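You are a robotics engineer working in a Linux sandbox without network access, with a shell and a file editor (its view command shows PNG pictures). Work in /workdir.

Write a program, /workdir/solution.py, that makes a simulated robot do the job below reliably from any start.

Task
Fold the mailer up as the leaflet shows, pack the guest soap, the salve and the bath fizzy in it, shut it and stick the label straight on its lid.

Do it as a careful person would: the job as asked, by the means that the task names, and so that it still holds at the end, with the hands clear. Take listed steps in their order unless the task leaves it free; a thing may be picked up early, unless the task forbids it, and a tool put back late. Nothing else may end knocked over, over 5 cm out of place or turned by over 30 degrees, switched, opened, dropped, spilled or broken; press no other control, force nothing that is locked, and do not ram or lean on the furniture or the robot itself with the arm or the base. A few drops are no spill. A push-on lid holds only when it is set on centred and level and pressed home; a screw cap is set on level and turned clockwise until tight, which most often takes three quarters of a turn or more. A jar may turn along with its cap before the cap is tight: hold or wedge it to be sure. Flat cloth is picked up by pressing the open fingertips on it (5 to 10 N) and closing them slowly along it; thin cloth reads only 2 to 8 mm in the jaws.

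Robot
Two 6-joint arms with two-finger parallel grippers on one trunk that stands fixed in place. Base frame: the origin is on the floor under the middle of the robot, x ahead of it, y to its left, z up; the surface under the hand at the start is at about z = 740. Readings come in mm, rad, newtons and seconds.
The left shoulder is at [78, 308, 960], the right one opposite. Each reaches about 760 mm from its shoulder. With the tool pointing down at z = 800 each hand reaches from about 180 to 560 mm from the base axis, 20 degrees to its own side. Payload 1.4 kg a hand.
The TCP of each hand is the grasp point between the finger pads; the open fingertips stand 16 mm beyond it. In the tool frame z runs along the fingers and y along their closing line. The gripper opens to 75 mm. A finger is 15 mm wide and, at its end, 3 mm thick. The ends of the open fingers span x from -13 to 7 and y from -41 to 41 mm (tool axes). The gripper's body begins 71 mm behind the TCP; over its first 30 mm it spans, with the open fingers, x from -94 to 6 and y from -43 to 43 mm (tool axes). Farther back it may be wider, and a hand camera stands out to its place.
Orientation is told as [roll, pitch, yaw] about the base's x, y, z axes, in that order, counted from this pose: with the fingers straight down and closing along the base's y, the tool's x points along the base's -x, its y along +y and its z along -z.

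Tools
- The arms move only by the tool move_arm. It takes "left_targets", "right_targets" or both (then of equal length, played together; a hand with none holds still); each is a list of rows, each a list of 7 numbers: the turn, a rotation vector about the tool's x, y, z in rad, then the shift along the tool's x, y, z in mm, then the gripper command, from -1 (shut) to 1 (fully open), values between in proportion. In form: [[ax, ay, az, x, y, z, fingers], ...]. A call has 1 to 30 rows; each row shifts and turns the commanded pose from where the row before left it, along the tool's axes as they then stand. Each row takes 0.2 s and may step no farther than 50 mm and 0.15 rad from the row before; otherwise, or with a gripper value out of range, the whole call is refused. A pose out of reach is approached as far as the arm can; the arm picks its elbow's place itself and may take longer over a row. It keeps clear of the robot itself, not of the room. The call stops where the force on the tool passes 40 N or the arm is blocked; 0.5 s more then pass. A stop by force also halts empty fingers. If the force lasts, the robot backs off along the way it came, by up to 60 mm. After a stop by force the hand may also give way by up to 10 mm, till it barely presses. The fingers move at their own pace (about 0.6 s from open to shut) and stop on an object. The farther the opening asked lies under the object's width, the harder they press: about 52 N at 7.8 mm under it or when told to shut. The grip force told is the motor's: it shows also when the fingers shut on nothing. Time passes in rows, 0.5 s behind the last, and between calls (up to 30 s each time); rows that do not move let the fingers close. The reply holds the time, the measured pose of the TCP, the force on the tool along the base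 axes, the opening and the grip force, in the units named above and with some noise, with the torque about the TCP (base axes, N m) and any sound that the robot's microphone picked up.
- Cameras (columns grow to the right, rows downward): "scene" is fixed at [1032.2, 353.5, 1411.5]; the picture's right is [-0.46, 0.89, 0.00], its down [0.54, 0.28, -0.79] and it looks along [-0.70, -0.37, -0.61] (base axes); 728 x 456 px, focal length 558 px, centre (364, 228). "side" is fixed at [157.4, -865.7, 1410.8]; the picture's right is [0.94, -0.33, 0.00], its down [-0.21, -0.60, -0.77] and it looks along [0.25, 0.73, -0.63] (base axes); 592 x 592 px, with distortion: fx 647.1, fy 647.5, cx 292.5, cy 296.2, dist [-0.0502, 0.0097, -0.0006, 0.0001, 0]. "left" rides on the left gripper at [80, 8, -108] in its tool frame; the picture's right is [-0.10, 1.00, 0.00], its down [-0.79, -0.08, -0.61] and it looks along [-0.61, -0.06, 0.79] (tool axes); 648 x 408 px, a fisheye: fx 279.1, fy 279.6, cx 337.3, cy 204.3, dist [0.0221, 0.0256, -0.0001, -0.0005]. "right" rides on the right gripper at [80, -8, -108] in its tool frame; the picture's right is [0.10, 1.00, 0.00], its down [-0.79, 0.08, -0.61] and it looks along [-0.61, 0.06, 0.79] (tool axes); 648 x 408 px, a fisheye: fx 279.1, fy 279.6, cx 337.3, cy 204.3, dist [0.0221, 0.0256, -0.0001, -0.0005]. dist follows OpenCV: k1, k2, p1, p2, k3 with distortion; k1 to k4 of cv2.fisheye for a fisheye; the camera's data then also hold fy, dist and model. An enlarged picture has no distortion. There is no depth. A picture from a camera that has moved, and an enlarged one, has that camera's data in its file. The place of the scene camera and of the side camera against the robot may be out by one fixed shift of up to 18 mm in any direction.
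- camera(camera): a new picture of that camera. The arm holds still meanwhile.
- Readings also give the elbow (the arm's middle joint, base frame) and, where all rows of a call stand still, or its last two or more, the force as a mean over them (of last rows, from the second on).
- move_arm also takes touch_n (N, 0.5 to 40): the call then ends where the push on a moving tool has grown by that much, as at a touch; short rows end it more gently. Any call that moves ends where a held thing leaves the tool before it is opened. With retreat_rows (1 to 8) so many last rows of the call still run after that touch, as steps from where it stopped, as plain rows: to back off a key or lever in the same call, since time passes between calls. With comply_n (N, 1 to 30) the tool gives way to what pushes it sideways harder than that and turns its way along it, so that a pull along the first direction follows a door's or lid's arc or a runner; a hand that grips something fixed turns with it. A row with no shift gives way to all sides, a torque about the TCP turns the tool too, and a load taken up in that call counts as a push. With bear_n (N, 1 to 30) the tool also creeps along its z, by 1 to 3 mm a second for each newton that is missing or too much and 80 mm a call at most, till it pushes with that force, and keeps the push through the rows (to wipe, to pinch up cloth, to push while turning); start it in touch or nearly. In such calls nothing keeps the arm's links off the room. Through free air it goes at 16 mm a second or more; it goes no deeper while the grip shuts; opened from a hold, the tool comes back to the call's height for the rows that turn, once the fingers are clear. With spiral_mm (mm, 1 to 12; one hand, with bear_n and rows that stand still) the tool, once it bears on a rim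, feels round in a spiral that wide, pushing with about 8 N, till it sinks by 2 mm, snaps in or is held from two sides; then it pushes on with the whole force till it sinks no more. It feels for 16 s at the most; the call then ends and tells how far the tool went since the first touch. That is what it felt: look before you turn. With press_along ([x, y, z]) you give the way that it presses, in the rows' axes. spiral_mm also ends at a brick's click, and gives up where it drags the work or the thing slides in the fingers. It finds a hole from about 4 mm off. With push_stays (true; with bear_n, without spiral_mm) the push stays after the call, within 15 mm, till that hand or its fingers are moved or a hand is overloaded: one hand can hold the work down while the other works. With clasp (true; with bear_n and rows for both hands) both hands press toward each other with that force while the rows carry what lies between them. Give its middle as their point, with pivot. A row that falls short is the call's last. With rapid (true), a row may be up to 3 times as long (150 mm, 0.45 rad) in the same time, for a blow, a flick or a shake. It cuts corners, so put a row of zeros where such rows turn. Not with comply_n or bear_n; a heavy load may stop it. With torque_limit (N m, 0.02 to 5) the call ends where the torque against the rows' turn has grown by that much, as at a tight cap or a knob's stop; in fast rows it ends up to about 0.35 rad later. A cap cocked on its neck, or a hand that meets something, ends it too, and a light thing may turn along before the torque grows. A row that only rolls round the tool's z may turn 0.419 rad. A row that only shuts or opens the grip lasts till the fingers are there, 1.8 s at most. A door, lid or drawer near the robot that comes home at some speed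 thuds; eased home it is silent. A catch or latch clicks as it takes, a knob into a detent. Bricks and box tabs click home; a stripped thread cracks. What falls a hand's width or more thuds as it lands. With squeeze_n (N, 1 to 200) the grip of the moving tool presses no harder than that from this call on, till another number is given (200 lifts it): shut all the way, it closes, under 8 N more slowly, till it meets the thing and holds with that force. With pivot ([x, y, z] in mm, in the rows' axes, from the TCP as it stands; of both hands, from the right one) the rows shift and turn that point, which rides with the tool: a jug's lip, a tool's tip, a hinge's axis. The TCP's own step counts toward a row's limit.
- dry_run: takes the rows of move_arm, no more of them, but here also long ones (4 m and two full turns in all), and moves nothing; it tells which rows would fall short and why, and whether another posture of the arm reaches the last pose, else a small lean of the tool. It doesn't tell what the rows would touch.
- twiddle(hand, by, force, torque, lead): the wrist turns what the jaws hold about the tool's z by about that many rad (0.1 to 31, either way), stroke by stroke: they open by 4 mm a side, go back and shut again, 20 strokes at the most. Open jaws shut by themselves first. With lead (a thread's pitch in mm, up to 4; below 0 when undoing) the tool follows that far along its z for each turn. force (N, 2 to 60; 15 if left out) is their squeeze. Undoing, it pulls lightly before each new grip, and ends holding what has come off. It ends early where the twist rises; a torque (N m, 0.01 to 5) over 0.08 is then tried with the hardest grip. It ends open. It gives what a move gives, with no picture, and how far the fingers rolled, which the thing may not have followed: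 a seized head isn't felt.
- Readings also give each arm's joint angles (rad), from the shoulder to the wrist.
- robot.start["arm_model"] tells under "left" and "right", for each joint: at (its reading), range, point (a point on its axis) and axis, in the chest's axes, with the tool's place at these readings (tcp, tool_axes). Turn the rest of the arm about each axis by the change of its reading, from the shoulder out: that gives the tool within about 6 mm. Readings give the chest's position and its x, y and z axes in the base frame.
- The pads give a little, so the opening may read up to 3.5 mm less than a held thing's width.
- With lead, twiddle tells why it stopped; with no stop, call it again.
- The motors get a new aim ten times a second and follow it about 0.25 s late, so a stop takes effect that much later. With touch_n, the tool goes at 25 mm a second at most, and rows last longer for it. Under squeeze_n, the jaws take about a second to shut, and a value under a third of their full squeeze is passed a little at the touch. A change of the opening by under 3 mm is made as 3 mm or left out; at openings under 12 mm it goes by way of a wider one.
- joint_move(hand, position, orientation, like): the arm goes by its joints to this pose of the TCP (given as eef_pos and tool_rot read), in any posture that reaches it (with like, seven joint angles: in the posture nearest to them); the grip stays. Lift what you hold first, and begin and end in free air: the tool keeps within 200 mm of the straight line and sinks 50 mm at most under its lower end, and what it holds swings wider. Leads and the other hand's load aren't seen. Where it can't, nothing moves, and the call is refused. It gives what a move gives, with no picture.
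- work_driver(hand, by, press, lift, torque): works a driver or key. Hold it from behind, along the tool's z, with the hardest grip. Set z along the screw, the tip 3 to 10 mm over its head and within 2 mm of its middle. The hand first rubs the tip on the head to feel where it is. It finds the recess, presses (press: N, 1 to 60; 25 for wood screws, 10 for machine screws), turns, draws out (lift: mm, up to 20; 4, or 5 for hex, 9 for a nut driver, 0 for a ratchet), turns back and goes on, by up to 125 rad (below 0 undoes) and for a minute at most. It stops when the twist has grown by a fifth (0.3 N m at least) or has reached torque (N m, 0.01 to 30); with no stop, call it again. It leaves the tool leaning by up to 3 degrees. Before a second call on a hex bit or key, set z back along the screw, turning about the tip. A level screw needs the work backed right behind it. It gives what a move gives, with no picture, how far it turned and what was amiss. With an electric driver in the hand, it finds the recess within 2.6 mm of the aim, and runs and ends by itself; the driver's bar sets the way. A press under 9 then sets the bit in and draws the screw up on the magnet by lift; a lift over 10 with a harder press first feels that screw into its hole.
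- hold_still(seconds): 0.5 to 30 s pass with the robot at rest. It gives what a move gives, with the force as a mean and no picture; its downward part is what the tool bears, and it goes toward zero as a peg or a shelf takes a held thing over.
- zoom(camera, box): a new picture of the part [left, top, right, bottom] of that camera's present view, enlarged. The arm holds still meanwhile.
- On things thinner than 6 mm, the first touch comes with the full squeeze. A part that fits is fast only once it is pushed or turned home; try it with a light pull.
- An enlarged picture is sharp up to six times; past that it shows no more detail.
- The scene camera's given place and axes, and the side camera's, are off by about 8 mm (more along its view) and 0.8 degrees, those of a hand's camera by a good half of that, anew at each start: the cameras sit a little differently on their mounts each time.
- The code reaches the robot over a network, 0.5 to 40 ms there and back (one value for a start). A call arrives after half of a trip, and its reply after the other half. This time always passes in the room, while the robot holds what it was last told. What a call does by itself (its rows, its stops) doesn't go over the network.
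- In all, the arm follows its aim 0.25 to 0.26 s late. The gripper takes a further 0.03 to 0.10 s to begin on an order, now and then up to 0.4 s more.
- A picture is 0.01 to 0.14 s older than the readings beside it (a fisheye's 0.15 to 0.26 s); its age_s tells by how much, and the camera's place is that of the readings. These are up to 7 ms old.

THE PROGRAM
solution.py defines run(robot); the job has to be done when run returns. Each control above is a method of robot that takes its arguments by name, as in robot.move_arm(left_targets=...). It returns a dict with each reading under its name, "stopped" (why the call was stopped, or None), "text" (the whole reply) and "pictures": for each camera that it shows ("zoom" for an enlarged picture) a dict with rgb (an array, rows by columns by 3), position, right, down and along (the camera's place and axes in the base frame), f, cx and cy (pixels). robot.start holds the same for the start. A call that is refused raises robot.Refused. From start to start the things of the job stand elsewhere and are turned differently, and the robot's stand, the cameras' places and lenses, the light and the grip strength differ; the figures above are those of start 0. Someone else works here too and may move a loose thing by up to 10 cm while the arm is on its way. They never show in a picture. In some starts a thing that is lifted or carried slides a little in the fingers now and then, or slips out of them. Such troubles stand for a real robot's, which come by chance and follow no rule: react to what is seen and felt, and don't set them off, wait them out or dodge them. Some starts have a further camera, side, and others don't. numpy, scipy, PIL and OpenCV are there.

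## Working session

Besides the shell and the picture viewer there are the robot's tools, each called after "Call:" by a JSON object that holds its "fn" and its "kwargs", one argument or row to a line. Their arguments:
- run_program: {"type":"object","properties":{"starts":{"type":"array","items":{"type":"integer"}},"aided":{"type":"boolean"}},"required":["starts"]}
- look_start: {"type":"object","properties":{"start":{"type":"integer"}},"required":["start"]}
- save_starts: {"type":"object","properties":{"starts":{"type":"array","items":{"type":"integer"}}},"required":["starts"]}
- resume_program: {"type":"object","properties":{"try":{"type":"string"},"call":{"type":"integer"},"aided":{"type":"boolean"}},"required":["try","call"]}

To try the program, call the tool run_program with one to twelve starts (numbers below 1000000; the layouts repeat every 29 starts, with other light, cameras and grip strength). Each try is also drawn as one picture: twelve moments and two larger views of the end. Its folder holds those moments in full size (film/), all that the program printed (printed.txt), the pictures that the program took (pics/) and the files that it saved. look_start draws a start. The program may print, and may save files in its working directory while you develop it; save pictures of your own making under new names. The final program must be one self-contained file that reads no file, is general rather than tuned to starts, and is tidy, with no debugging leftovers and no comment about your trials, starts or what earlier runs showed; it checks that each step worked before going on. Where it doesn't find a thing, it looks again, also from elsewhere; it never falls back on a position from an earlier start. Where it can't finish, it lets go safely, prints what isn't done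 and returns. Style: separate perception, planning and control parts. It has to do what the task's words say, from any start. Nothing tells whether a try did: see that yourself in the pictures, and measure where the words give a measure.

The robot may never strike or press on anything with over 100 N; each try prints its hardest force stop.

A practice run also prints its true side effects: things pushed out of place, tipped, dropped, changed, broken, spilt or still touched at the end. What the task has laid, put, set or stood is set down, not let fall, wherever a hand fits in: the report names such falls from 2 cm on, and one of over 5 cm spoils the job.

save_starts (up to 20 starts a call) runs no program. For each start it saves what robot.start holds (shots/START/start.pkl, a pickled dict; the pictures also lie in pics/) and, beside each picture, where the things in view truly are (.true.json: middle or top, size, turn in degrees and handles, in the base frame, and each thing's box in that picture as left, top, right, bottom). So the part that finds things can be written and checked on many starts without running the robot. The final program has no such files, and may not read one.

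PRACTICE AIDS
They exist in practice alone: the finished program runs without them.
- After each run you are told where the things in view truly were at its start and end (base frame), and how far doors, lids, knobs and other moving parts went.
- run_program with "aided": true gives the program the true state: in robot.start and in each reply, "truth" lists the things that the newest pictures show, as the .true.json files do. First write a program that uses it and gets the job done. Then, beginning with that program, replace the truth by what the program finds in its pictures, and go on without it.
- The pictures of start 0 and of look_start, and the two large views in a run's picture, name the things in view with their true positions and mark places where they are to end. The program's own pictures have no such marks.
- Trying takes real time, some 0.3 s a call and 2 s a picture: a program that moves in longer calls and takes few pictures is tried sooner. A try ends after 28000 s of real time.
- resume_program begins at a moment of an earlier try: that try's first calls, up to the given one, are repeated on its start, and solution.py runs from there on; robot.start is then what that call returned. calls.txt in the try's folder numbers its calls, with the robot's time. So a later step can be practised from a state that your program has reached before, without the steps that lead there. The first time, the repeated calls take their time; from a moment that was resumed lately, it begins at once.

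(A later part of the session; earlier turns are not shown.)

```bash
cd /workdir && ls && wc -l src/*.py exp/dev.py exp/e38.py
```

```text
build.py
des.py
exp
last.sh
lib.py
mont.py
pics
rect.py
runs
shots
sim.py
solution.py
src
start0
summ.py
tmp
  103 src/00_head.py
   69 src/10_mailer.py
  144 src/20_arm.py
  173 src/30_view.py
   51 src/40_plan.py
   89 src/42_room.py
  255 src/45_folds.py
  138 src/50_control.py
  199 src/60_job.py
  157 exp/dev.py
   12 exp/e38.py
 1390 total
```

```bash
cd /workdir && cat src/00_head.py src/10_mailer.py src/45_folds.py
```

```text
"""Fold a gift mailer, pack it, shut it and label it.

Lengths are in mm.  A pose is a 4 x 4 matrix.  A hand's pose is that of its fingertips, with the
tool's axes.  The box frame lies on the table under the middle of the mailer's bottom, with X to
the right and Y towards the lid.
"""
import contextlib
import copy
import functools
import itertools

import cv2
import numpy as np
from scipy import ndimage
from scipy.optimize import least_squares
from scipy.spatial.distance import cdist

TABLE_Z = 740.0
HANDS = ("left", "right")
SIDE = {"left": -1, "right": 1}
OTHER = {"left": "right", "right": "left"}
RIGHTWARD, FORWARD, DOWN = np.diag([1.0, -1.0, -1.0])


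class Failure(Exception):
    """A step that could not be done."""


# ======================================================================================
# Geometry
# ======================================================================================

def unit(v):
    v = np.asarray(v, float)
    return v / (np.linalg.norm(v, axis=-1, keepdims=True) + 1e-12)


def sind(degrees):
    return np.sin(np.radians(degrees))


def cosd(degrees):
    return np.cos(np.radians(degrees))


def rotation(vector):
    return cv2.Rodrigues(np.asarray(vector, float))[0]


def rotation_vector(matrix):
    axis = np.array([matrix[2, 1] - matrix[1, 2], matrix[0, 2] - matrix[2, 0],
                     matrix[1, 0] - matrix[0, 1]]) / 2
    sine = np.linalg.norm(axis)
    return axis * np.arctan2(sine, (np.trace(matrix) - 1) / 2) / max(sine, 1e-12)


def pose(position=(0, 0, 0), axes=None):
    result = np.eye(4)
    result[:3, 3] = position
    if axes is not None:
        result[:3, :3] = axes
    return result


def inverse(frame):
    return pose(-frame[:3, :3].T @ frame[:3, 3], frame[:3, :3].T)


def apply(frame, points):
    return np.asarray(points, float) @ frame[:3, :3].T + frame[:3, 3]


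def on_table(x, y, yaw):
    """The frame that lies on the table at x, y, turned by yaw degrees."""
    return pose((x, y, TABLE_Z), rotation((0, 0, np.radians(yaw))))


def place_of(frame):
    """x, y and yaw of a frame that lies on the table."""
    return np.array([frame[0, 3], frame[1, 3], np.degrees(np.arctan2(frame[1, 0], frame[0, 0]))])


def turn_about(point, axis, degrees):
    axes = rotation(unit(axis) * np.radians(degrees))
    return pose(point - axes @ np.asarray(point, float), axes)


def blend(first, second, share):
    turn = rotation_vector(first[:3, :3].T @ second[:3, :3])
    return pose(first[:3, 3] + share * (second[:3, 3] - first[:3, 3]),
                first[:3, :3] @ rotation(share * turn))


def separation(first, second):
    """Distance (mm) and angle (rad) between two poses."""
    return (np.linalg.norm(first[:3, 3] - second[:3, 3]),
            np.linalg.norm(rotation_vector(first[:3, :3].T @ second[:3, :3])))


def arc(x, y, radius, start, end, count=5):
    return [(x + radius * cosd(a), y + radius * sind(a)) for a in np.linspace(start, end, count)]


# ======================================================================================
# The mailer: its panels as they lie in the flat blank
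# ======================================================================================

CARD, DOUBLE_WALL = 3.0, 9.8


class Panel:
    """A stiff piece of the blank; it rises about a crease through `hinge` on its parent."""

    def __init__(self, parent, hinge, outward, outline):
        self.parent = parent
        self.hinge = np.array([*hinge, CARD / 2])
        self.axis = np.cross([*outward, 0], [0, 0, 1.0])
        self.outline = np.array(outline, float)

    def samples(self, step=16):
        """Points that are spread evenly over the panel."""
        low, high = self.outline.min(0), self.outline.max(0)
        xs, ys = (np.linspace(a, b, 2 + int((b - a) / step)) for a, b in zip(low, high))
        return [(x, y, CARD / 2) for x in xs for y in ys
                if cv2.pointPolygonTest(self.outline.astype(np.float32), (x, y), True) > -4]


def make_panels():
    def both_halves(half):
        return half + [(-x, y) for x, y in half[::-1] if abs(x) > 1e-6]

    panels = {
        "bottom": Panel(None, (0, 0), (0, 1), both_halves([(98, -56.5), (98, 56.5)])),
        "front": Panel("bottom", (0, -56.5), (0, -1),
                       both_halves(arc(0, -114.3, 11, 90, 0) + [(95, -114.3), (95, -56.5)])),
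        "back": Panel("bottom", (0, 56.5), (0, 1), both_halves([(95, 56.5), (95, 114.3)])),
        "lid": Panel("back", (0, 114.3), (0, 1), both_halves([(87, 114.3), (87, 223)])),
        "tuck": Panel("lid", (0, 223), (0, 1), both_halves([(82, 223)] + arc(60, 252, 22, 0, 90))),
    }
    ear = [(95, 59.5), (142, 59.5), (147, 64.5), (147, 96), (122, 110), (95, 112)]
    wings = [
        ("front ear", "front", 95, [(x, -y) for x, y in ear[::-1]]),
        ("back ear", "back", 95, ear),
        ("outer", "bottom", 98, [(98, -56.5), (101, -57.7), (156, -57.7), (156, 57.7),
                                 (101, 57.7), (98, 56.5)]),
        ("top", "{} outer", 156, [(156, -54), (163, -54), (163, 54), (156, 54)]),
        ("inner", "{} top", 163, [(163, -54), (218.5, -50.5), (218.5, 50.5), (163, 54)]),
        ("flap", "lid", 87, [(87, 116), (95, 117.5), (105, 123), (115, 132.5), (125, 145.5),
                             (135, 162), (135, 199), (87, 216)]),
    ]
    for hand, side in SIDE.items():
        for name, parent, crease, outline in wings:
            panels[f"{hand} {name}"] = Panel(parent.format(hand), (side * crease, 0), (side, 0),
                                             [(side * x, y) for x, y in outline[::side]])
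    return panels


PANELS = make_panels()
SLOTS = [np.array([(89, 18), (93.5, 18), (93.5, 41), (89, 41)]) * (sx, sy)
         for sx in (-1, 1) for sy in (-1, 1)]


def panel_frames(angles):
    """Where each panel of the flat blank is carried by the given crease angles (degrees)."""
    frames = {"bottom": np.eye(4)}
    for name, panel in PANELS.items():
        if panel.parent:
            frames[name] = frames[panel.parent] @ turn_about(panel.hinge, panel.axis,
                                                             angles.get(name, 0.0))
    return frames


# The strokes below are laid out in the box frame for the right hand; `for_hand` mirrors them.

class Waypoint:
    """Where a hand is to be, how far open, and with what force (N) it is to push there.

    With `finger`, the position is that of the inner face of the finger that lies in that direction.
    """

    def __init__(self, position, heading, lean=(0, 0), opening=0.0, force=(0, 0, 0), finger=None):
        self.pose = grip(position, heading, lean)
        if finger is not None:
            self.pose = self.pose @ pose((0, -np.sign(self.pose[:3, 1] @ finger) * opening / 2, 0))
        self.opening = opening
        self.force = np.array(force, float)

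    def but(self, shift=(0, 0, 0), back=0.0, **changes):
        """A copy that is shifted, drawn back along the fingers, or otherwise changed."""
        result = copy.copy(self)
        vars(result).update(changes)
        result.pose = pose(shift) @ result.pose @ pose((0, 0, -back))
        return result

    def against(self, direction, newtons=0.0):
        """A copy whose fingertips' foremost corner in that direction, not their middle, is there."""
        reach = np.abs(np.asarray(direction) @ self.pose[:3, :2]) @ (TIP_WIDTH / 2, TIP_THICKNESS)
        return self.but(-reach * np.asarray(direction), force=newtons * np.asarray(direction))


def for_hand(hand, stroke):
    if hand == "right":
        return stroke
    flip = np.diag([-1.0, 1.0, 1.0, 1.0])
    return [step.but(pose=flip @ step.pose @ MIRROR, force=flip[:3, :3] @ step.force) for step in stroke]


def pushing_panel(name, spot, angles, heading, lean, newtons=0.0):
    """Shut fingertips on the outer face of a panel, at a spot given as in the flat blank."""
    frame = panel_frames(angles)[name]
    return Waypoint(apply(frame, (*spot, 0)), heading, lean).against(frame[:3, 2], newtons)


def pin_down(spot, heading, lean, against=(0, 0)):
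    """A fingertip comes down on the flat card and keeps it from sliding."""
    touch = Waypoint((*spot, CARD), heading, lean).against(DOWN)
    stroke = [touch.but((0, 0, 70)), touch.but((0, 0, 6)), touch.but(force=15 * DOWN)]
    return stroke + any(against) * [touch.but(force=20 * DOWN + 6 * np.array([*against, 0]))]


def plan_pin(room, hand, box, spots, obstacles, against=(0, 0)):
    """The most upright pin, on the earliest of these spots, that leaves the arm enough room."""
    def merit(choice):
        rank, heading, *lean = choice
        above, low = (box @ step.pose for step in for_hand(hand, pin_down(spots[rank], heading, lean)[:2]))
        angles = joint_angles(hand, low)
        space = min(room.margin(hand, above), room.margin(hand, low), gap_between(arm_balls(hand, angles), obstacles),
                    gap_between(arm_balls(hand, angles, 0.0, 30), obstacles) + 8)
        return min(space, 22) - 0.1 * np.hypot(*lean) - 0.01 * abs(heading) - 2 * rank

    rank, heading, *lean = best = max(itertools.product(range(len(spots)), range(-90, 31, 15), range(0, 49, 8),
                                                        range(-32, 9, 8)), key=merit)
    print("pin", hand, spots[rank], heading, lean, round(merit(best)))
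    return pin_down(spots[rank], heading, lean, against)


def drag(motion):
    """For each hand, the stroke that slides the mailer over the table by pressing on its bottom."""
    strokes = {}
    for hand, side in SIDE.items():
        touch = Waypoint((70, 0, CARD), -60, (8, -12)).against(DOWN)
        x, y, turn = place_of(motion) * (side, 1, side) * DRAG_EXCESS
        poses = [pose((share * x, share * y, 0), rotation((0, 0, np.radians(share * turn)))) @ touch.pose
                 for share in np.linspace(0, 1, 5)]
        pull = 6 * (DOWN + 0.6 * unit(poses[-1][:3, 3] - poses[0][:3, 3]))
        end = touch.but(pose=poses[-1])
        strokes[hand] = ([touch.but((0, 0, 90)), touch.but((0, 0, 6)), touch.but(force=6 * DOWN)]
                         + [touch.but(pose=p, force=pull) for p in poses]
                         + [end.but((0, 0, 6)), end.but((0, 0, 90))])
    return strokes


def lift_edge(edge, outward, heading, length, degrees):
    """One finger presses against a flat panel's cut edge and, by friction, bends it up a little."""
    outward = np.array([*outward, 0.0])
    touch = Waypoint((*edge, 0.5), heading, 11 * outward[:2], FORK, finger=outward)
    beside = touch.but(4 * outward)
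    stroke = [beside.but((0, 0, 60)), beside.but((0, 0, 5)), beside.but(force=4 * DOWN)]
    stroke += [touch.but(force=press * DOWN - thrust * outward)
               for press, thrust in ((5, 4), (5, 8), (10, 8), (11, THRUST), (7, THRUST), (3, THRUST))]
    for angle in np.linspace(0, degrees, 5):
        along = cosd(angle) * outward - sind(angle) * DOWN
        stroke.append(touch.but(length * (along - outward), force=-THRUST * along))
    slack = stroke[-1].but(force=np.zeros(3))
    return stroke + 7 * stroke[-1:] + [slack, beside.but(8 * outward - 0.7 * slack.pose[2, 3] * DOWN)]


def scoop_flap():
    """One finger goes in under the bent-up flap."""
    def fork(x, z, lean):
        return Waypoint((x, 175, z), -90, (lean, 0), FORK, finger=RIGHTWARD)

    return [fork(146, 20, 25), fork(143, 3, 35), fork(124, 3, 38), fork(112, 11, 40), fork(103, 16, 40)]


def holding_flap(wall, flap, slant, opening=0.0, newtons=0.0):
    """Fingers round a lid flap; at no slant they come from the side, at 90 degrees from the tuck."""
    spot = np.array([107, 175, CARD / 2])
    frames = panel_frames({"back": wall, "right flap": flap})
    flat = Waypoint(spot, -90, (90, 0), opening, newtons * frames["back"][:3, 2])
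    return flat.but(pose=frames["right flap"] @ turn_about(spot, (0, 0, 1), slant) @ flat.pose)


def swing_lid(start, end, opening=0.0, effort=1 / 36):
    """The hand on the flap goes from one (wall, flap, slant) to another."""
    return [holding_flap(*hold, opening, effort * hold[0]) for hold in np.linspace(start, end, 8)]


def has_room(room, hand, box, stroke, least=14):
    return all(room.margin(hand, box @ step.pose) > least for step in for_hand(hand, stroke))


def plan_heave(room, hand, box, goal):
    """The holds with which a hand takes the flat lid, bends it up, lets it rest and, at `goal`, leans it back."""
    for wall, slant, flap in itertools.product(range(94, 50, -4), range(-10, 55, 4), range(40, -1, -8)):
        bent = np.array([wall, flap, slant])
        if has_room(room, hand, box, [holding_flap(*bent)]):
            for flat in ((0, first, slant) for first in range(50, 66, 5)):
                slack, leant = (flat + (bent - flat) * (sprung_back(wall) - less) / wall for less in (0, 25))
                slack[1] = 25
                if (has_room(room, hand, box, swing_lid(flat, bent))
                        and has_room(room, hand, goal, swing_lid(slack, leant))):
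                    return flat, bent, slack, leant
    raise Failure("the lid's flap is out of reach")


def plan_second_heave(room, hand, box):
    """The holds with which a hand takes the half-raised lid, bends it over, flattens the flap and lets it rest."""
    for wall, slant, flap in itertools.product(range(108, 80, -4), range(22, 51, 4), (24, 32, 40)):
        start, bent, slack = (56, flap, slant), (wall, -7, slant), (72, -2, slant)
        if has_room(room, hand, box, swing_lid(start, bent) + swing_lid(bent, slack) + leave_flap(slack)):
            return start, bent, slack
    raise Failure("the back wall can't be bent over here")


def leave_flap(hold):
    return [holding_flap(*hold, 50).but(back=back) for back in (0, 45)]


def catch_front_wall():
    """One finger presses the raised wall down to a known height, the other goes in under its edge."""
    def fork(y, z, opening, lean=25):
        return Waypoint((66, y, z), 0, (10, -lean), opening, finger=FORWARD)

    return [fork(-124, 85, 65), fork(-126, 17, 48), fork(-100, 12, 44), fork(-96, 17, 24), fork(-82, 32, 8),
            fork(-74, 38, 0)]


def holding_front(angle, radius=36.0, opening=0.0, x=60.0, slant=34.0):
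    """Fingers that pinch the front wall from above, their tips `radius` from its crease."""
    spot = np.array([x, -56.5 - radius, CARD / 2])
    flat = Waypoint(spot, 0, (0, -90), opening)
    return flat.but(pose=panel_frames({"front": angle})["front"] @ turn_about(spot, (0, 0, 1), slant) @ flat.pose)


def anchor_front_wall(angle):
    """The half-raised wall is held down on the table, by a hand that leans away from the lid."""
    return holding_front(angle, 42, 0, 66, 14).but(force=4 * DOWN)


def pushing_front_ear(wall, ear):
    heading, *lean = (np.interp(ear, (-25, 142), ends) for ends in ((-45, 0), (30, 16), (-5, 0)))
    return pushing_panel("right front ear", (133, -84), {"front": wall, "right front ear": ear}, heading, lean,
                         max(ear, 0) / 75)


def pushing_back_ear(wall, ear):
    heading, *lean = (np.interp(ear, (-25, 50, 142), values) for values in
                      ((-95, -78, -10 - 1.3 * wall), (38, 38, 46), (30 - 0.4 * wall, -30, -30)))
    return pushing_panel("right back ear", (134, 89), {"back": wall, "right back ear": ear}, heading, lean,
                         max(ear, 0) / 75)


def fold_ear(name, wall, degrees):
    """The stroke that pushes a wall's ear round, and the one that leaves it."""
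    push = functools.partial(pushing_front_ear if name == "front" else pushing_back_ear, wall)
    approach = [(25, -15, 60)] if name == "front" else [(45, 0, 60), (25, 0, 5)]
    slack = sprung_back(degrees) - 25
    clear = push(slack).but((0, 0, 25), back=30)
    return ([*map(push(-25).but, approach), *map(push, np.linspace(-25, degrees, 9))],
            [*map(push, np.linspace(degrees, slack, 4)), clear, clear.but((30, 0, 50))])


def bridging_ears(wall, newtons=0.0):
    """The rear finger's slanting edge lies on the back ear's; with the wall up the other lies on the front ear's."""
    spot = apply(panel_frames({"back": wall, "right back ear": 90})["right back ear"], (138, 101, CARD / 2))
    step = Waypoint(spot - (0, 4, 0), -180, (47, 0), 24, newtons * DOWN, finger=-FORWARD)
    return step.but(pose=step.pose @ pose((17, 0, 15)))


def stand_back_wall(wall):
    """The fingers follow the back ear down and forward, till they bear on both ears."""
    return [bridging_ears(wall).but((20, 0, 40)), bridging_ears(wall).but((0, 0, 5))] + [
        bridging_ears(angle, newtons) for angle, newtons in np.linspace((wall, 4), (87, 9), 5)] + [bridging_ears(87, 16)]


def holding_ears(opening=0.0):
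    """Fingers that pinch the ends of both ears."""
    return Waypoint((95, 8, 8), -90, (0, -28), opening)


def inner_wall(outer, bend):
    return panel_frames({"right outer": outer, "right top": bend / 2, "right inner": bend / 2})["right inner"]


def holding_wing(outer, bend, opening=0.0):
    """Fingers that pinch the wing's free end."""
    flat = Waypoint((200, 0, CARD / 2), -90, (90, 0), opening)
    slant = turn_about(flat.pose[:3, 3], DOWN, outer / 3.5)
    return flat.but(pose=inner_wall(outer, bend) @ slant @ flat.pose, force=-RIGHTWARD * outer / 30)


def scoop_wing():
    """One finger goes in under the wing's bent-up end."""
    def fork(x, z, lean):
        return Waypoint((x, 0, z), -90, (lean, 0), FORK, finger=RIGHTWARD)

    return [fork(230, 60, 28), fork(230, 12, 28), fork(204, 9, 34), fork(197, 16, 38),
            holding_wing(12, 42, 14), holding_wing(12, 42)]


def raise_wing():
    return [holding_wing(outer, bend) for outer, bend in np.linspace((12, 42), (92, 8), 7)]


def leave_wing():
    slack = holding_wing(56, 18).but(force=np.zeros(3))
    return [holding_wing(74, 14), slack, slack.but(opening=20), slack.but(back=32, opening=20)]


def roll_wing():
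    """The inner finger pushes the wing up and over, till it stands between the fingers like a roof."""
    def lead(outer, bend, lean, opening, reach=33):
        return Waypoint(apply(inner_wall(outer, bend), (163 + reach, -18, 0)), -90, (lean, -21), opening,
                        finger=-RIGHTWARD)

    return [lead(35, 15, 20, 0, 74), lead(35, 15, 25, 0), lead(53, 22, 25, 30), lead(72, 45, 25, 55),
            lead(82, 70, 28, 58), lead(82, 100, 28, 58), lead(84, 108, 26, 48),
            lead(89, 120, 18, 40, 34), lead(90, 140, 5, 33, 37)]


def squeeze_wing():
    """The fingers close the roof into a double wall without dragging its tabs on the floor."""
    return [Waypoint((x, -18, z), -90, (lean, -21), opening, finger=-RIGHTWARD)
            for x, z, lean, opening in ((74, 22, -5, 29), (80, 24, -2, 22), (86, 26, 1, 15),
                                        (90, 26, 2, DOUBLE_WALL), (90, 22, 0, DOUBLE_WALL), (90, 17, 0, DOUBLE_WALL))]
```

```bash
cd /workdir && cat src/50_control.py src/60_job.py
```

```text
# ======================================================================================
# Control
# ======================================================================================

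def read_tip(reply, hand):
    """A hand's fingertip pose as its motors tell it."""
    roll, pitch, yaw = reply[f"{hand}_tool_rot"]
    axes = (rotation((0, 0, yaw)) @ rotation((0, pitch, 0)) @ rotation((roll, 0, 0))
            @ np.diag([-1.0, 1.0, -1.0]))
    return pose(reply[f"{hand}_eef_pos"], axes) @ pose(TIP_FROM_TCP)


class Rig:
    """Moves the hands to true poses and takes pictures whose cameras stand at true poses."""

    ROW_SECONDS, ROWS_PER_CALL = 0.2, 30

    def __init__(self, robot):
        self.robot = robot
        self.readings = {k: v for k, v in robot.start.items() if k != "pictures"}
        self.lenses = {name: View(picture) for name, picture in robot.start["pictures"].items()}
        self.fixed = {name: np.eye(4) for name in self.lenses if name not in HANDS}
        self.command = {hand: self.read(hand) for hand in HANDS}
        self.opening = {hand: FULL_GAP for hand in HANDS}
        self.models = {hand: ArmModel(hand, inverse(self.read(hand)) @ self.lenses[hand].pose)
                       for hand in HANDS}

    def read(self, hand):
        return read_tip(self.readings, hand)

    def tip(self, hand):
        return self.models[hand].true_pose(self.read(hand))

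    def aim(self, hand):
        return self.models[hand].true_pose(self.command[hand])

    def gap(self, hand):
        return self.readings[f"{hand}_finger_gap"]

    def force(self, hand):
        return np.array(self.readings[f"{hand}_contact_force"])

    def note(self, reply):
        self.readings.update({k: v for k, v in reply.items() if k != "pictures"})
        return reply["stopped"]

    def camera_pose(self, camera):
        if camera in HANDS:
            return self.models[camera].camera_on(self.tip(camera))
        return self.fixed[camera] @ self.lenses[camera].pose

    def look(self, camera, points=None):
        """A new picture; with points, an enlarged one that just holds them."""
        lens = self.lenses[camera]
        told = self.read(camera) @ self.models[camera].mount if camera in HANDS else lens.pose
        true = self.camera_pose(camera)
        if points is None:
            view = View(self.robot.camera(camera=camera)["pictures"][camera])
        else:
            pixels = lens.pixels(apply(lens.pose @ inverse(true), points))
            low = np.clip(pixels.min(0), 0, lens.size - 24)
            high = np.clip(pixels.max(0), low + 24, lens.size)
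            box = [int(v) for v in (*low, *high)]
            view = View(self.robot.zoom(camera=camera, box=box)["pictures"]["zoom"])
        view.pose = true @ inverse(told) @ view.pose
        return view

    def wait(self, seconds=0.5):
        self.note(self.robot.hold_still(seconds=seconds))

    def move(self, paths, speed=150.0, **options):
        """Play a list of (true pose, opening) for one hand or both; returns why it stopped."""
        aims = subdivide({hand: [(self.aim(hand), self.opening[hand])] + path for hand, path in paths.items()},
                         speed * self.ROW_SECONDS, 0.13)
        aims = subdivide({hand: [(self.command[hand], self.opening[hand])]
                          + [(within_reach(hand, self.models[hand].read_pose(tip)), opening)
                             for tip, opening in rows] for hand, rows in aims.items()}, 46, 0.145)
        for first in range(0, len(next(iter(aims.values()))), self.ROWS_PER_CALL):
            stopped = self.play({hand: rows[first:first + self.ROWS_PER_CALL]
                                 for hand, rows in aims.items()}, **options)
            if stopped:
                return stopped
        return None

    def jump(self, hand, tip):
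        """Go by the joints to a pose in free air, after which the commanded pose is known for sure."""
        read = self.models[hand].read_pose(tip)
        axes = read[:3, :3] @ np.diag([-1.0, 1.0, -1.0])
        turns = np.arctan2(axes[2, 1], axes[2, 2]), -np.arcsin(axes[2, 0]), np.arctan2(axes[1, 0], axes[0, 0])
        self.note(self.robot.joint_move(hand=hand, position=apply(read, -TIP_FROM_TCP).tolist(),
                                        orientation=[float(turn) for turn in turns]))
        self.command[hand] = read

    def play(self, aims, **options):
        """One call of move_arm through these (read pose, opening) rows."""
        trails, targets = {}, {}
        for hand, rows in aims.items():
            trails[hand] = [self.command[hand]] + [aim for aim, _ in rows]
            tcps = [tip @ pose(-TIP_FROM_TCP) for tip in trails[hand]]
            steps = [inverse(a) @ b for a, b in zip(tcps, tcps[1:])]
            targets[f"{hand}_targets"] = [
                [*rotation_vector(step[:3, :3]).tolist(), *step[:3, 3].tolist(),
                 float(np.clip(2 * opening / FULL_GAP - 1, -1, 1))]
                for step, (_, opening) in zip(steps, rows)]
        stopped = self.note(self.robot.move_arm(**targets, **options))
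        for hand, rows in aims.items():
            self.command[hand], self.opening[hand] = rows[-1]
            if stopped:
                self.command[hand], row = nearest_on(trails[hand], self.read(hand))
                self.opening[hand] = rows[row][1]
                if "now the measured one" in stopped:
                    self.command[hand] = self.read(hand)
            if f"{hand} hand out of reach" in self.readings["text"]:
                self.command[hand], stopped = self.read(hand), stopped or "out of reach"
        return stopped


def subdivide(paths, *longest):
    """Rows that lead along paths of (pose, opening) in step, none longer than these mm and rad."""
    rows = {hand: [] for hand in paths}
    for index in range(1, max(map(len, paths.values()))):
        legs = {hand: (path + index * path[-1:])[index - 1:index + 1] for hand, path in paths.items()}
        spans = np.array([separation(start[0], end[0]) for start, end in legs.values()])
        count = max(1, int(np.ceil((spans / longest).max())))
        for hand, ((start, was), (end, opening)) in legs.items():
            rows[hand] += [(blend(start, end, share), was + share * (opening - was))
                           for share in np.arange(1, count + 1) / count]
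    return rows


def nearest_on(trail, reached):
    """The pose on a trail of poses that lies nearest to the reached one, and its row."""
    shares = np.linspace(0, 1, 21)
    candidates = [(blend(a, b, share), row)
                  for row, (a, b) in enumerate(zip(trail, trail[1:])) for share in shares]
    return min(candidates, key=lambda c: np.hypot(*np.multiply(separation(c[0], reached), (1, 100))))


# ======================================================================================
# The job
# ======================================================================================

class Job:
    def __init__(self, robot):
        self.rig = Rig(robot)
        self.box = None
        self.angles = {}
        self.last = {}

    def travel(self, goals, opening=0.0):
        rig = self.rig
        paths = {}
        for hand, goal in goals.items():
            other = OTHER[hand]
            obstacles = np.vstack([other_arm_balls(other, rig.tip(other), rig.opening[other]),
                                   mailer_balls(self.box, self.angles)])
            poses, shortfall = self.room.route(hand, rig.aim(hand), goal, max(opening, rig.opening[hand]), obstacles)
            if shortfall > 0:
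                print('route short', hand, round(shortfall))
            paths[hand] = [(p, opening) for p in poses]
        return rig.move(paths, 230)

    def path(self, hand, stroke):
        return [(pushing(hand, self.box @ step.pose, self.box[:3, :3] @ step.force), step.opening)
                for step in for_hand(hand, stroke)]

    def here(self, hand):
        """The waypoint at which a hand is aimed now."""
        step = Waypoint((0, 0, 0), 0, opening=self.rig.opening[hand])
        return for_hand(hand, [step.but(pose=inverse(self.box) @ self.rig.aim(hand))])[0]

    def rebase(self, box):
        """The box is found to be here; what the hands were last told stays the same in the room."""
        change = inverse(box) @ self.box
        for hand, step in self.last.items():
            step = for_hand(hand, [step])[0]
            self.last[hand] = for_hand(hand, [step.but(pose=change @ step.pose)])[0]
        self.box = box

    def go_both(self, strokes, speed=50, **options):
        self.last.update({hand: stroke[-1] for hand, stroke in strokes.items()})
        return self.rig.move({hand: self.path(hand, stroke) for hand, stroke in strokes.items()}, speed, **options)

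    def go(self, hand, stroke, speed=50, **options):
        return self.go_both({hand: stroke}, speed, **options)

    def do(self, hand, stroke, speed=50, **options):
        """Travel to a stroke's start, and play it."""
        self.travel({hand: self.path(hand, stroke[:1])[0][0]}, stroke[0].opening)
        return self.go(hand, stroke, speed, **options)

    def withdraw(self, hand, *shifts):
        self.go(hand, [self.last[hand].but(shift, force=np.zeros(3)) for shift in shifts], 120)

    def rest(self, *hands):
        self.travel({hand: rest_pose(hand) for hand in hands or HANDS})

    @contextlib.contextmanager
    def pinned(self, hand, spots, stroke, *folds, against=(0, 0)):
        """This hand holds the mailer down, out of the way of the other's stroke and of these folds."""
        other = OTHER[hand]
        obstacles = np.vstack([mailer_balls(self.box, self.angles | fold) for fold in ({}, *folds)]
                              + [other_arm_balls(other, self.box @ step.pose, step.opening)
                                 for step in for_hand(other, stroke)])
        pin = plan_pin(self.room, hand, self.box, spots, obstacles[obstacles[:, 2] > TABLE_Z + 5], against)
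        self.do(hand, pin, 80)
        yield
        self.go(hand, pin[1::-1], 120)

    def shift_box(self, goal, tolerance=6):
        for _ in range(6):
            strokes = drag(inverse(self.box) @ goal)
            if max(separation(stroke[1].pose, stroke[-2].pose)[0] for stroke in strokes.values()) < tolerance:
                break
            paths = {hand: self.path(hand, strokes[hand]) for hand in HANDS}
            self.travel({hand: paths[hand][0][0] for hand in HANDS})
            self.rig.move({hand: paths[hand][1:2] for hand in HANDS}, 100)
            self.rig.move({hand: paths[hand][2:-2] for hand in HANDS}, 30)
            self.rig.move({hand: paths[hand][-2:] for hand in HANDS}, 120)
            self.observe()
        self.rest()

    def carry_box(self, hand, goal):
        self.box = goal
        self.go(hand, [self.last[hand]])

    def fold_walls(self, goal):
        lift = lift_edge((135, 176), (1, 0), -90, 48, 40)
        with self.pinned("left", [(x, 172) for x in (30, 50, 70)], lift, against=(-1, 0)):
            self.do("right", lift)
            self.mark("lift", "right flap")
        flat, bent, slack, leant = plan_heave(self.room, "right", self.box, goal)
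        heave = swing_lid(flat, bent)
        with self.pinned("left", [(10, -20)], heave, {"back": bent[0]}):
            self.do("right", scoop_flap() + [holding_flap(*flat, 14), heave[0]] + heave)
            self.rig.wait(SETTING_TIME)
            self.mark(f"heave {flat} {bent}", "back")
            self.go("right", swing_lid(bent, slack, effort=0), 80)
        self.angles["back"] = slack[0]
        self.rest("left")
        self.carry_box("right", goal)
        catch = catch_front_wall()
        self.do("left", catch[:1])
        self.go("right", [holding_flap(*leant).but((0, 0, 10))])
        self.mark("tilt", "back", "front")
        self.go("left", catch[1:3])
        self.go_both({"left": catch[3:] + [anchor_front_wall(62)], "right": [holding_flap(*slack).but((0, 6, 0))]})
        self.mark("catch", "front")

    def set_walls(self):
        start, bent, slack = plan_second_heave(self.room, "right", self.box)
        self.go("right", [self.last["right"].but(opening=14), holding_flap(*start, 14)] + 2 * [holding_flap(*start)])
        self.go("right", swing_lid(start, bent))
        self.rig.wait(SETTING_TIME)
        self.mark(f"swing {bent}", "back")
        self.go("right", swing_lid(bent, slack, effort=0) + leave_flap(slack), 80)
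        self.go("left", [anchor_front_wall(104)])
        self.rig.wait(SETTING_TIME)
        self.mark("front set", "front")
        self.go("left", [anchor_front_wall(62)])
        self.leave_front_wall("left")

    def take_front_wall(self, hand, goal):
        self.observe("front")
        wall = self.angles["front"]
        around = holding_front(max(wall, 68), opening=36)
        around = around.but(holding_front(wall).pose[:3, 3] - around.pose[:3, 3])
        self.do(hand, [around.but((0, -4, 0), back=45), around.but((0, -4, 0)), around.but(opening=0.0)])
        self.mark("pinched")
        self.go(hand, [holding_front(100).but((0, 0, 5))])
        self.mark("stood")
        self.carry_box(hand, goal)
        self.go(hand, [holding_front(90).but(force=2 * DOWN)])
        self.angles["front"] = 87

    def leave_front_wall(self, hand):
        held = self.last[hand].but(force=np.zeros(3))
        self.go(hand, [held] + [held.but((0, -4, 0), back, opening=44) for back in (0, 40)], 80)

    def fold_ears(self, hand, degrees):
        for wall in ("front", "back"):
            self.observe(wall)
            push, leave = fold_ear(wall, self.angles[wall], degrees)
            self.do(hand, push)
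            self.rig.wait(SETTING_TIME)
            self.mark("ear", f"{hand} {wall} ear", wall)
            self.go(hand, leave, 80)

    def fold_side(self, hand):
        holder = OTHER[hand]
        self.observe()
        level, scoop = self.here(holder), scoop_wing()
        self.do(hand, scoop[:1])
        self.go(holder, [level.but(pose=turn_about((98, 0, 0), (0, 1, 0), 9) @ level.pose)])
        self.mark("rolled up", f"{hand} inner")
        self.go(hand, scoop[1:3])
        self.go_both({hand: scoop[3:], holder: [level]})
        self.mark("pinch", f"{hand} inner")
        self.go(hand, raise_wing())
        self.rig.wait(SETTING_TIME)
        self.mark("raised", f"{hand} inner")
        self.go(hand, leave_wing(), 80)
        self.mark("left", f"{hand} inner")

    def roll_side(self, hand):
        self.do(hand, roll_wing())
        for step in squeeze_wing():
            self.go(hand, [step], 20)
        self.mark("rolled", f"{hand} inner")
        apart = self.here(hand).but((0, 0, 4), opening=45)
        self.go(hand, [apart] * 3 + [apart.but((0, -30, 90))], 100)
        self.mark("done", f"{hand} inner")

    def survey(self):
        rig = self.rig
        self.travel({hand: rest_pose(hand) for hand in HANDS})
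        blank, score = find_blank([rig.look(camera) for camera in rig.lenses])
        sightings = []
        for hand in HANDS:
            for goal in survey_poses(hand, blank):
                self.travel({hand: goal})
                rig.wait()
                seen = locate_camera(rig.look(hand), blank)
                if seen is not None:
                    sightings.append((hand, rig.read(hand), seen))
            self.travel({hand: rest_pose(hand)})
        self.box, error = calibrate(rig.models, sightings, blank)
        self.sightings = sightings
        print("survey", round(score, 2), len(sightings), round(error, 2), place_of(self.box).round(1))
        corners = apply(self.box, [(x, y, 0) for x in (-230, 230) for y in (-130, 280)])
        for camera in rig.fixed:
            view = rig.look(camera, corners)
            seen = locate_camera(view, self.box)
            if seen is not None:
                rig.fixed[camera] = self.box @ seen @ inverse(view.pose)
```

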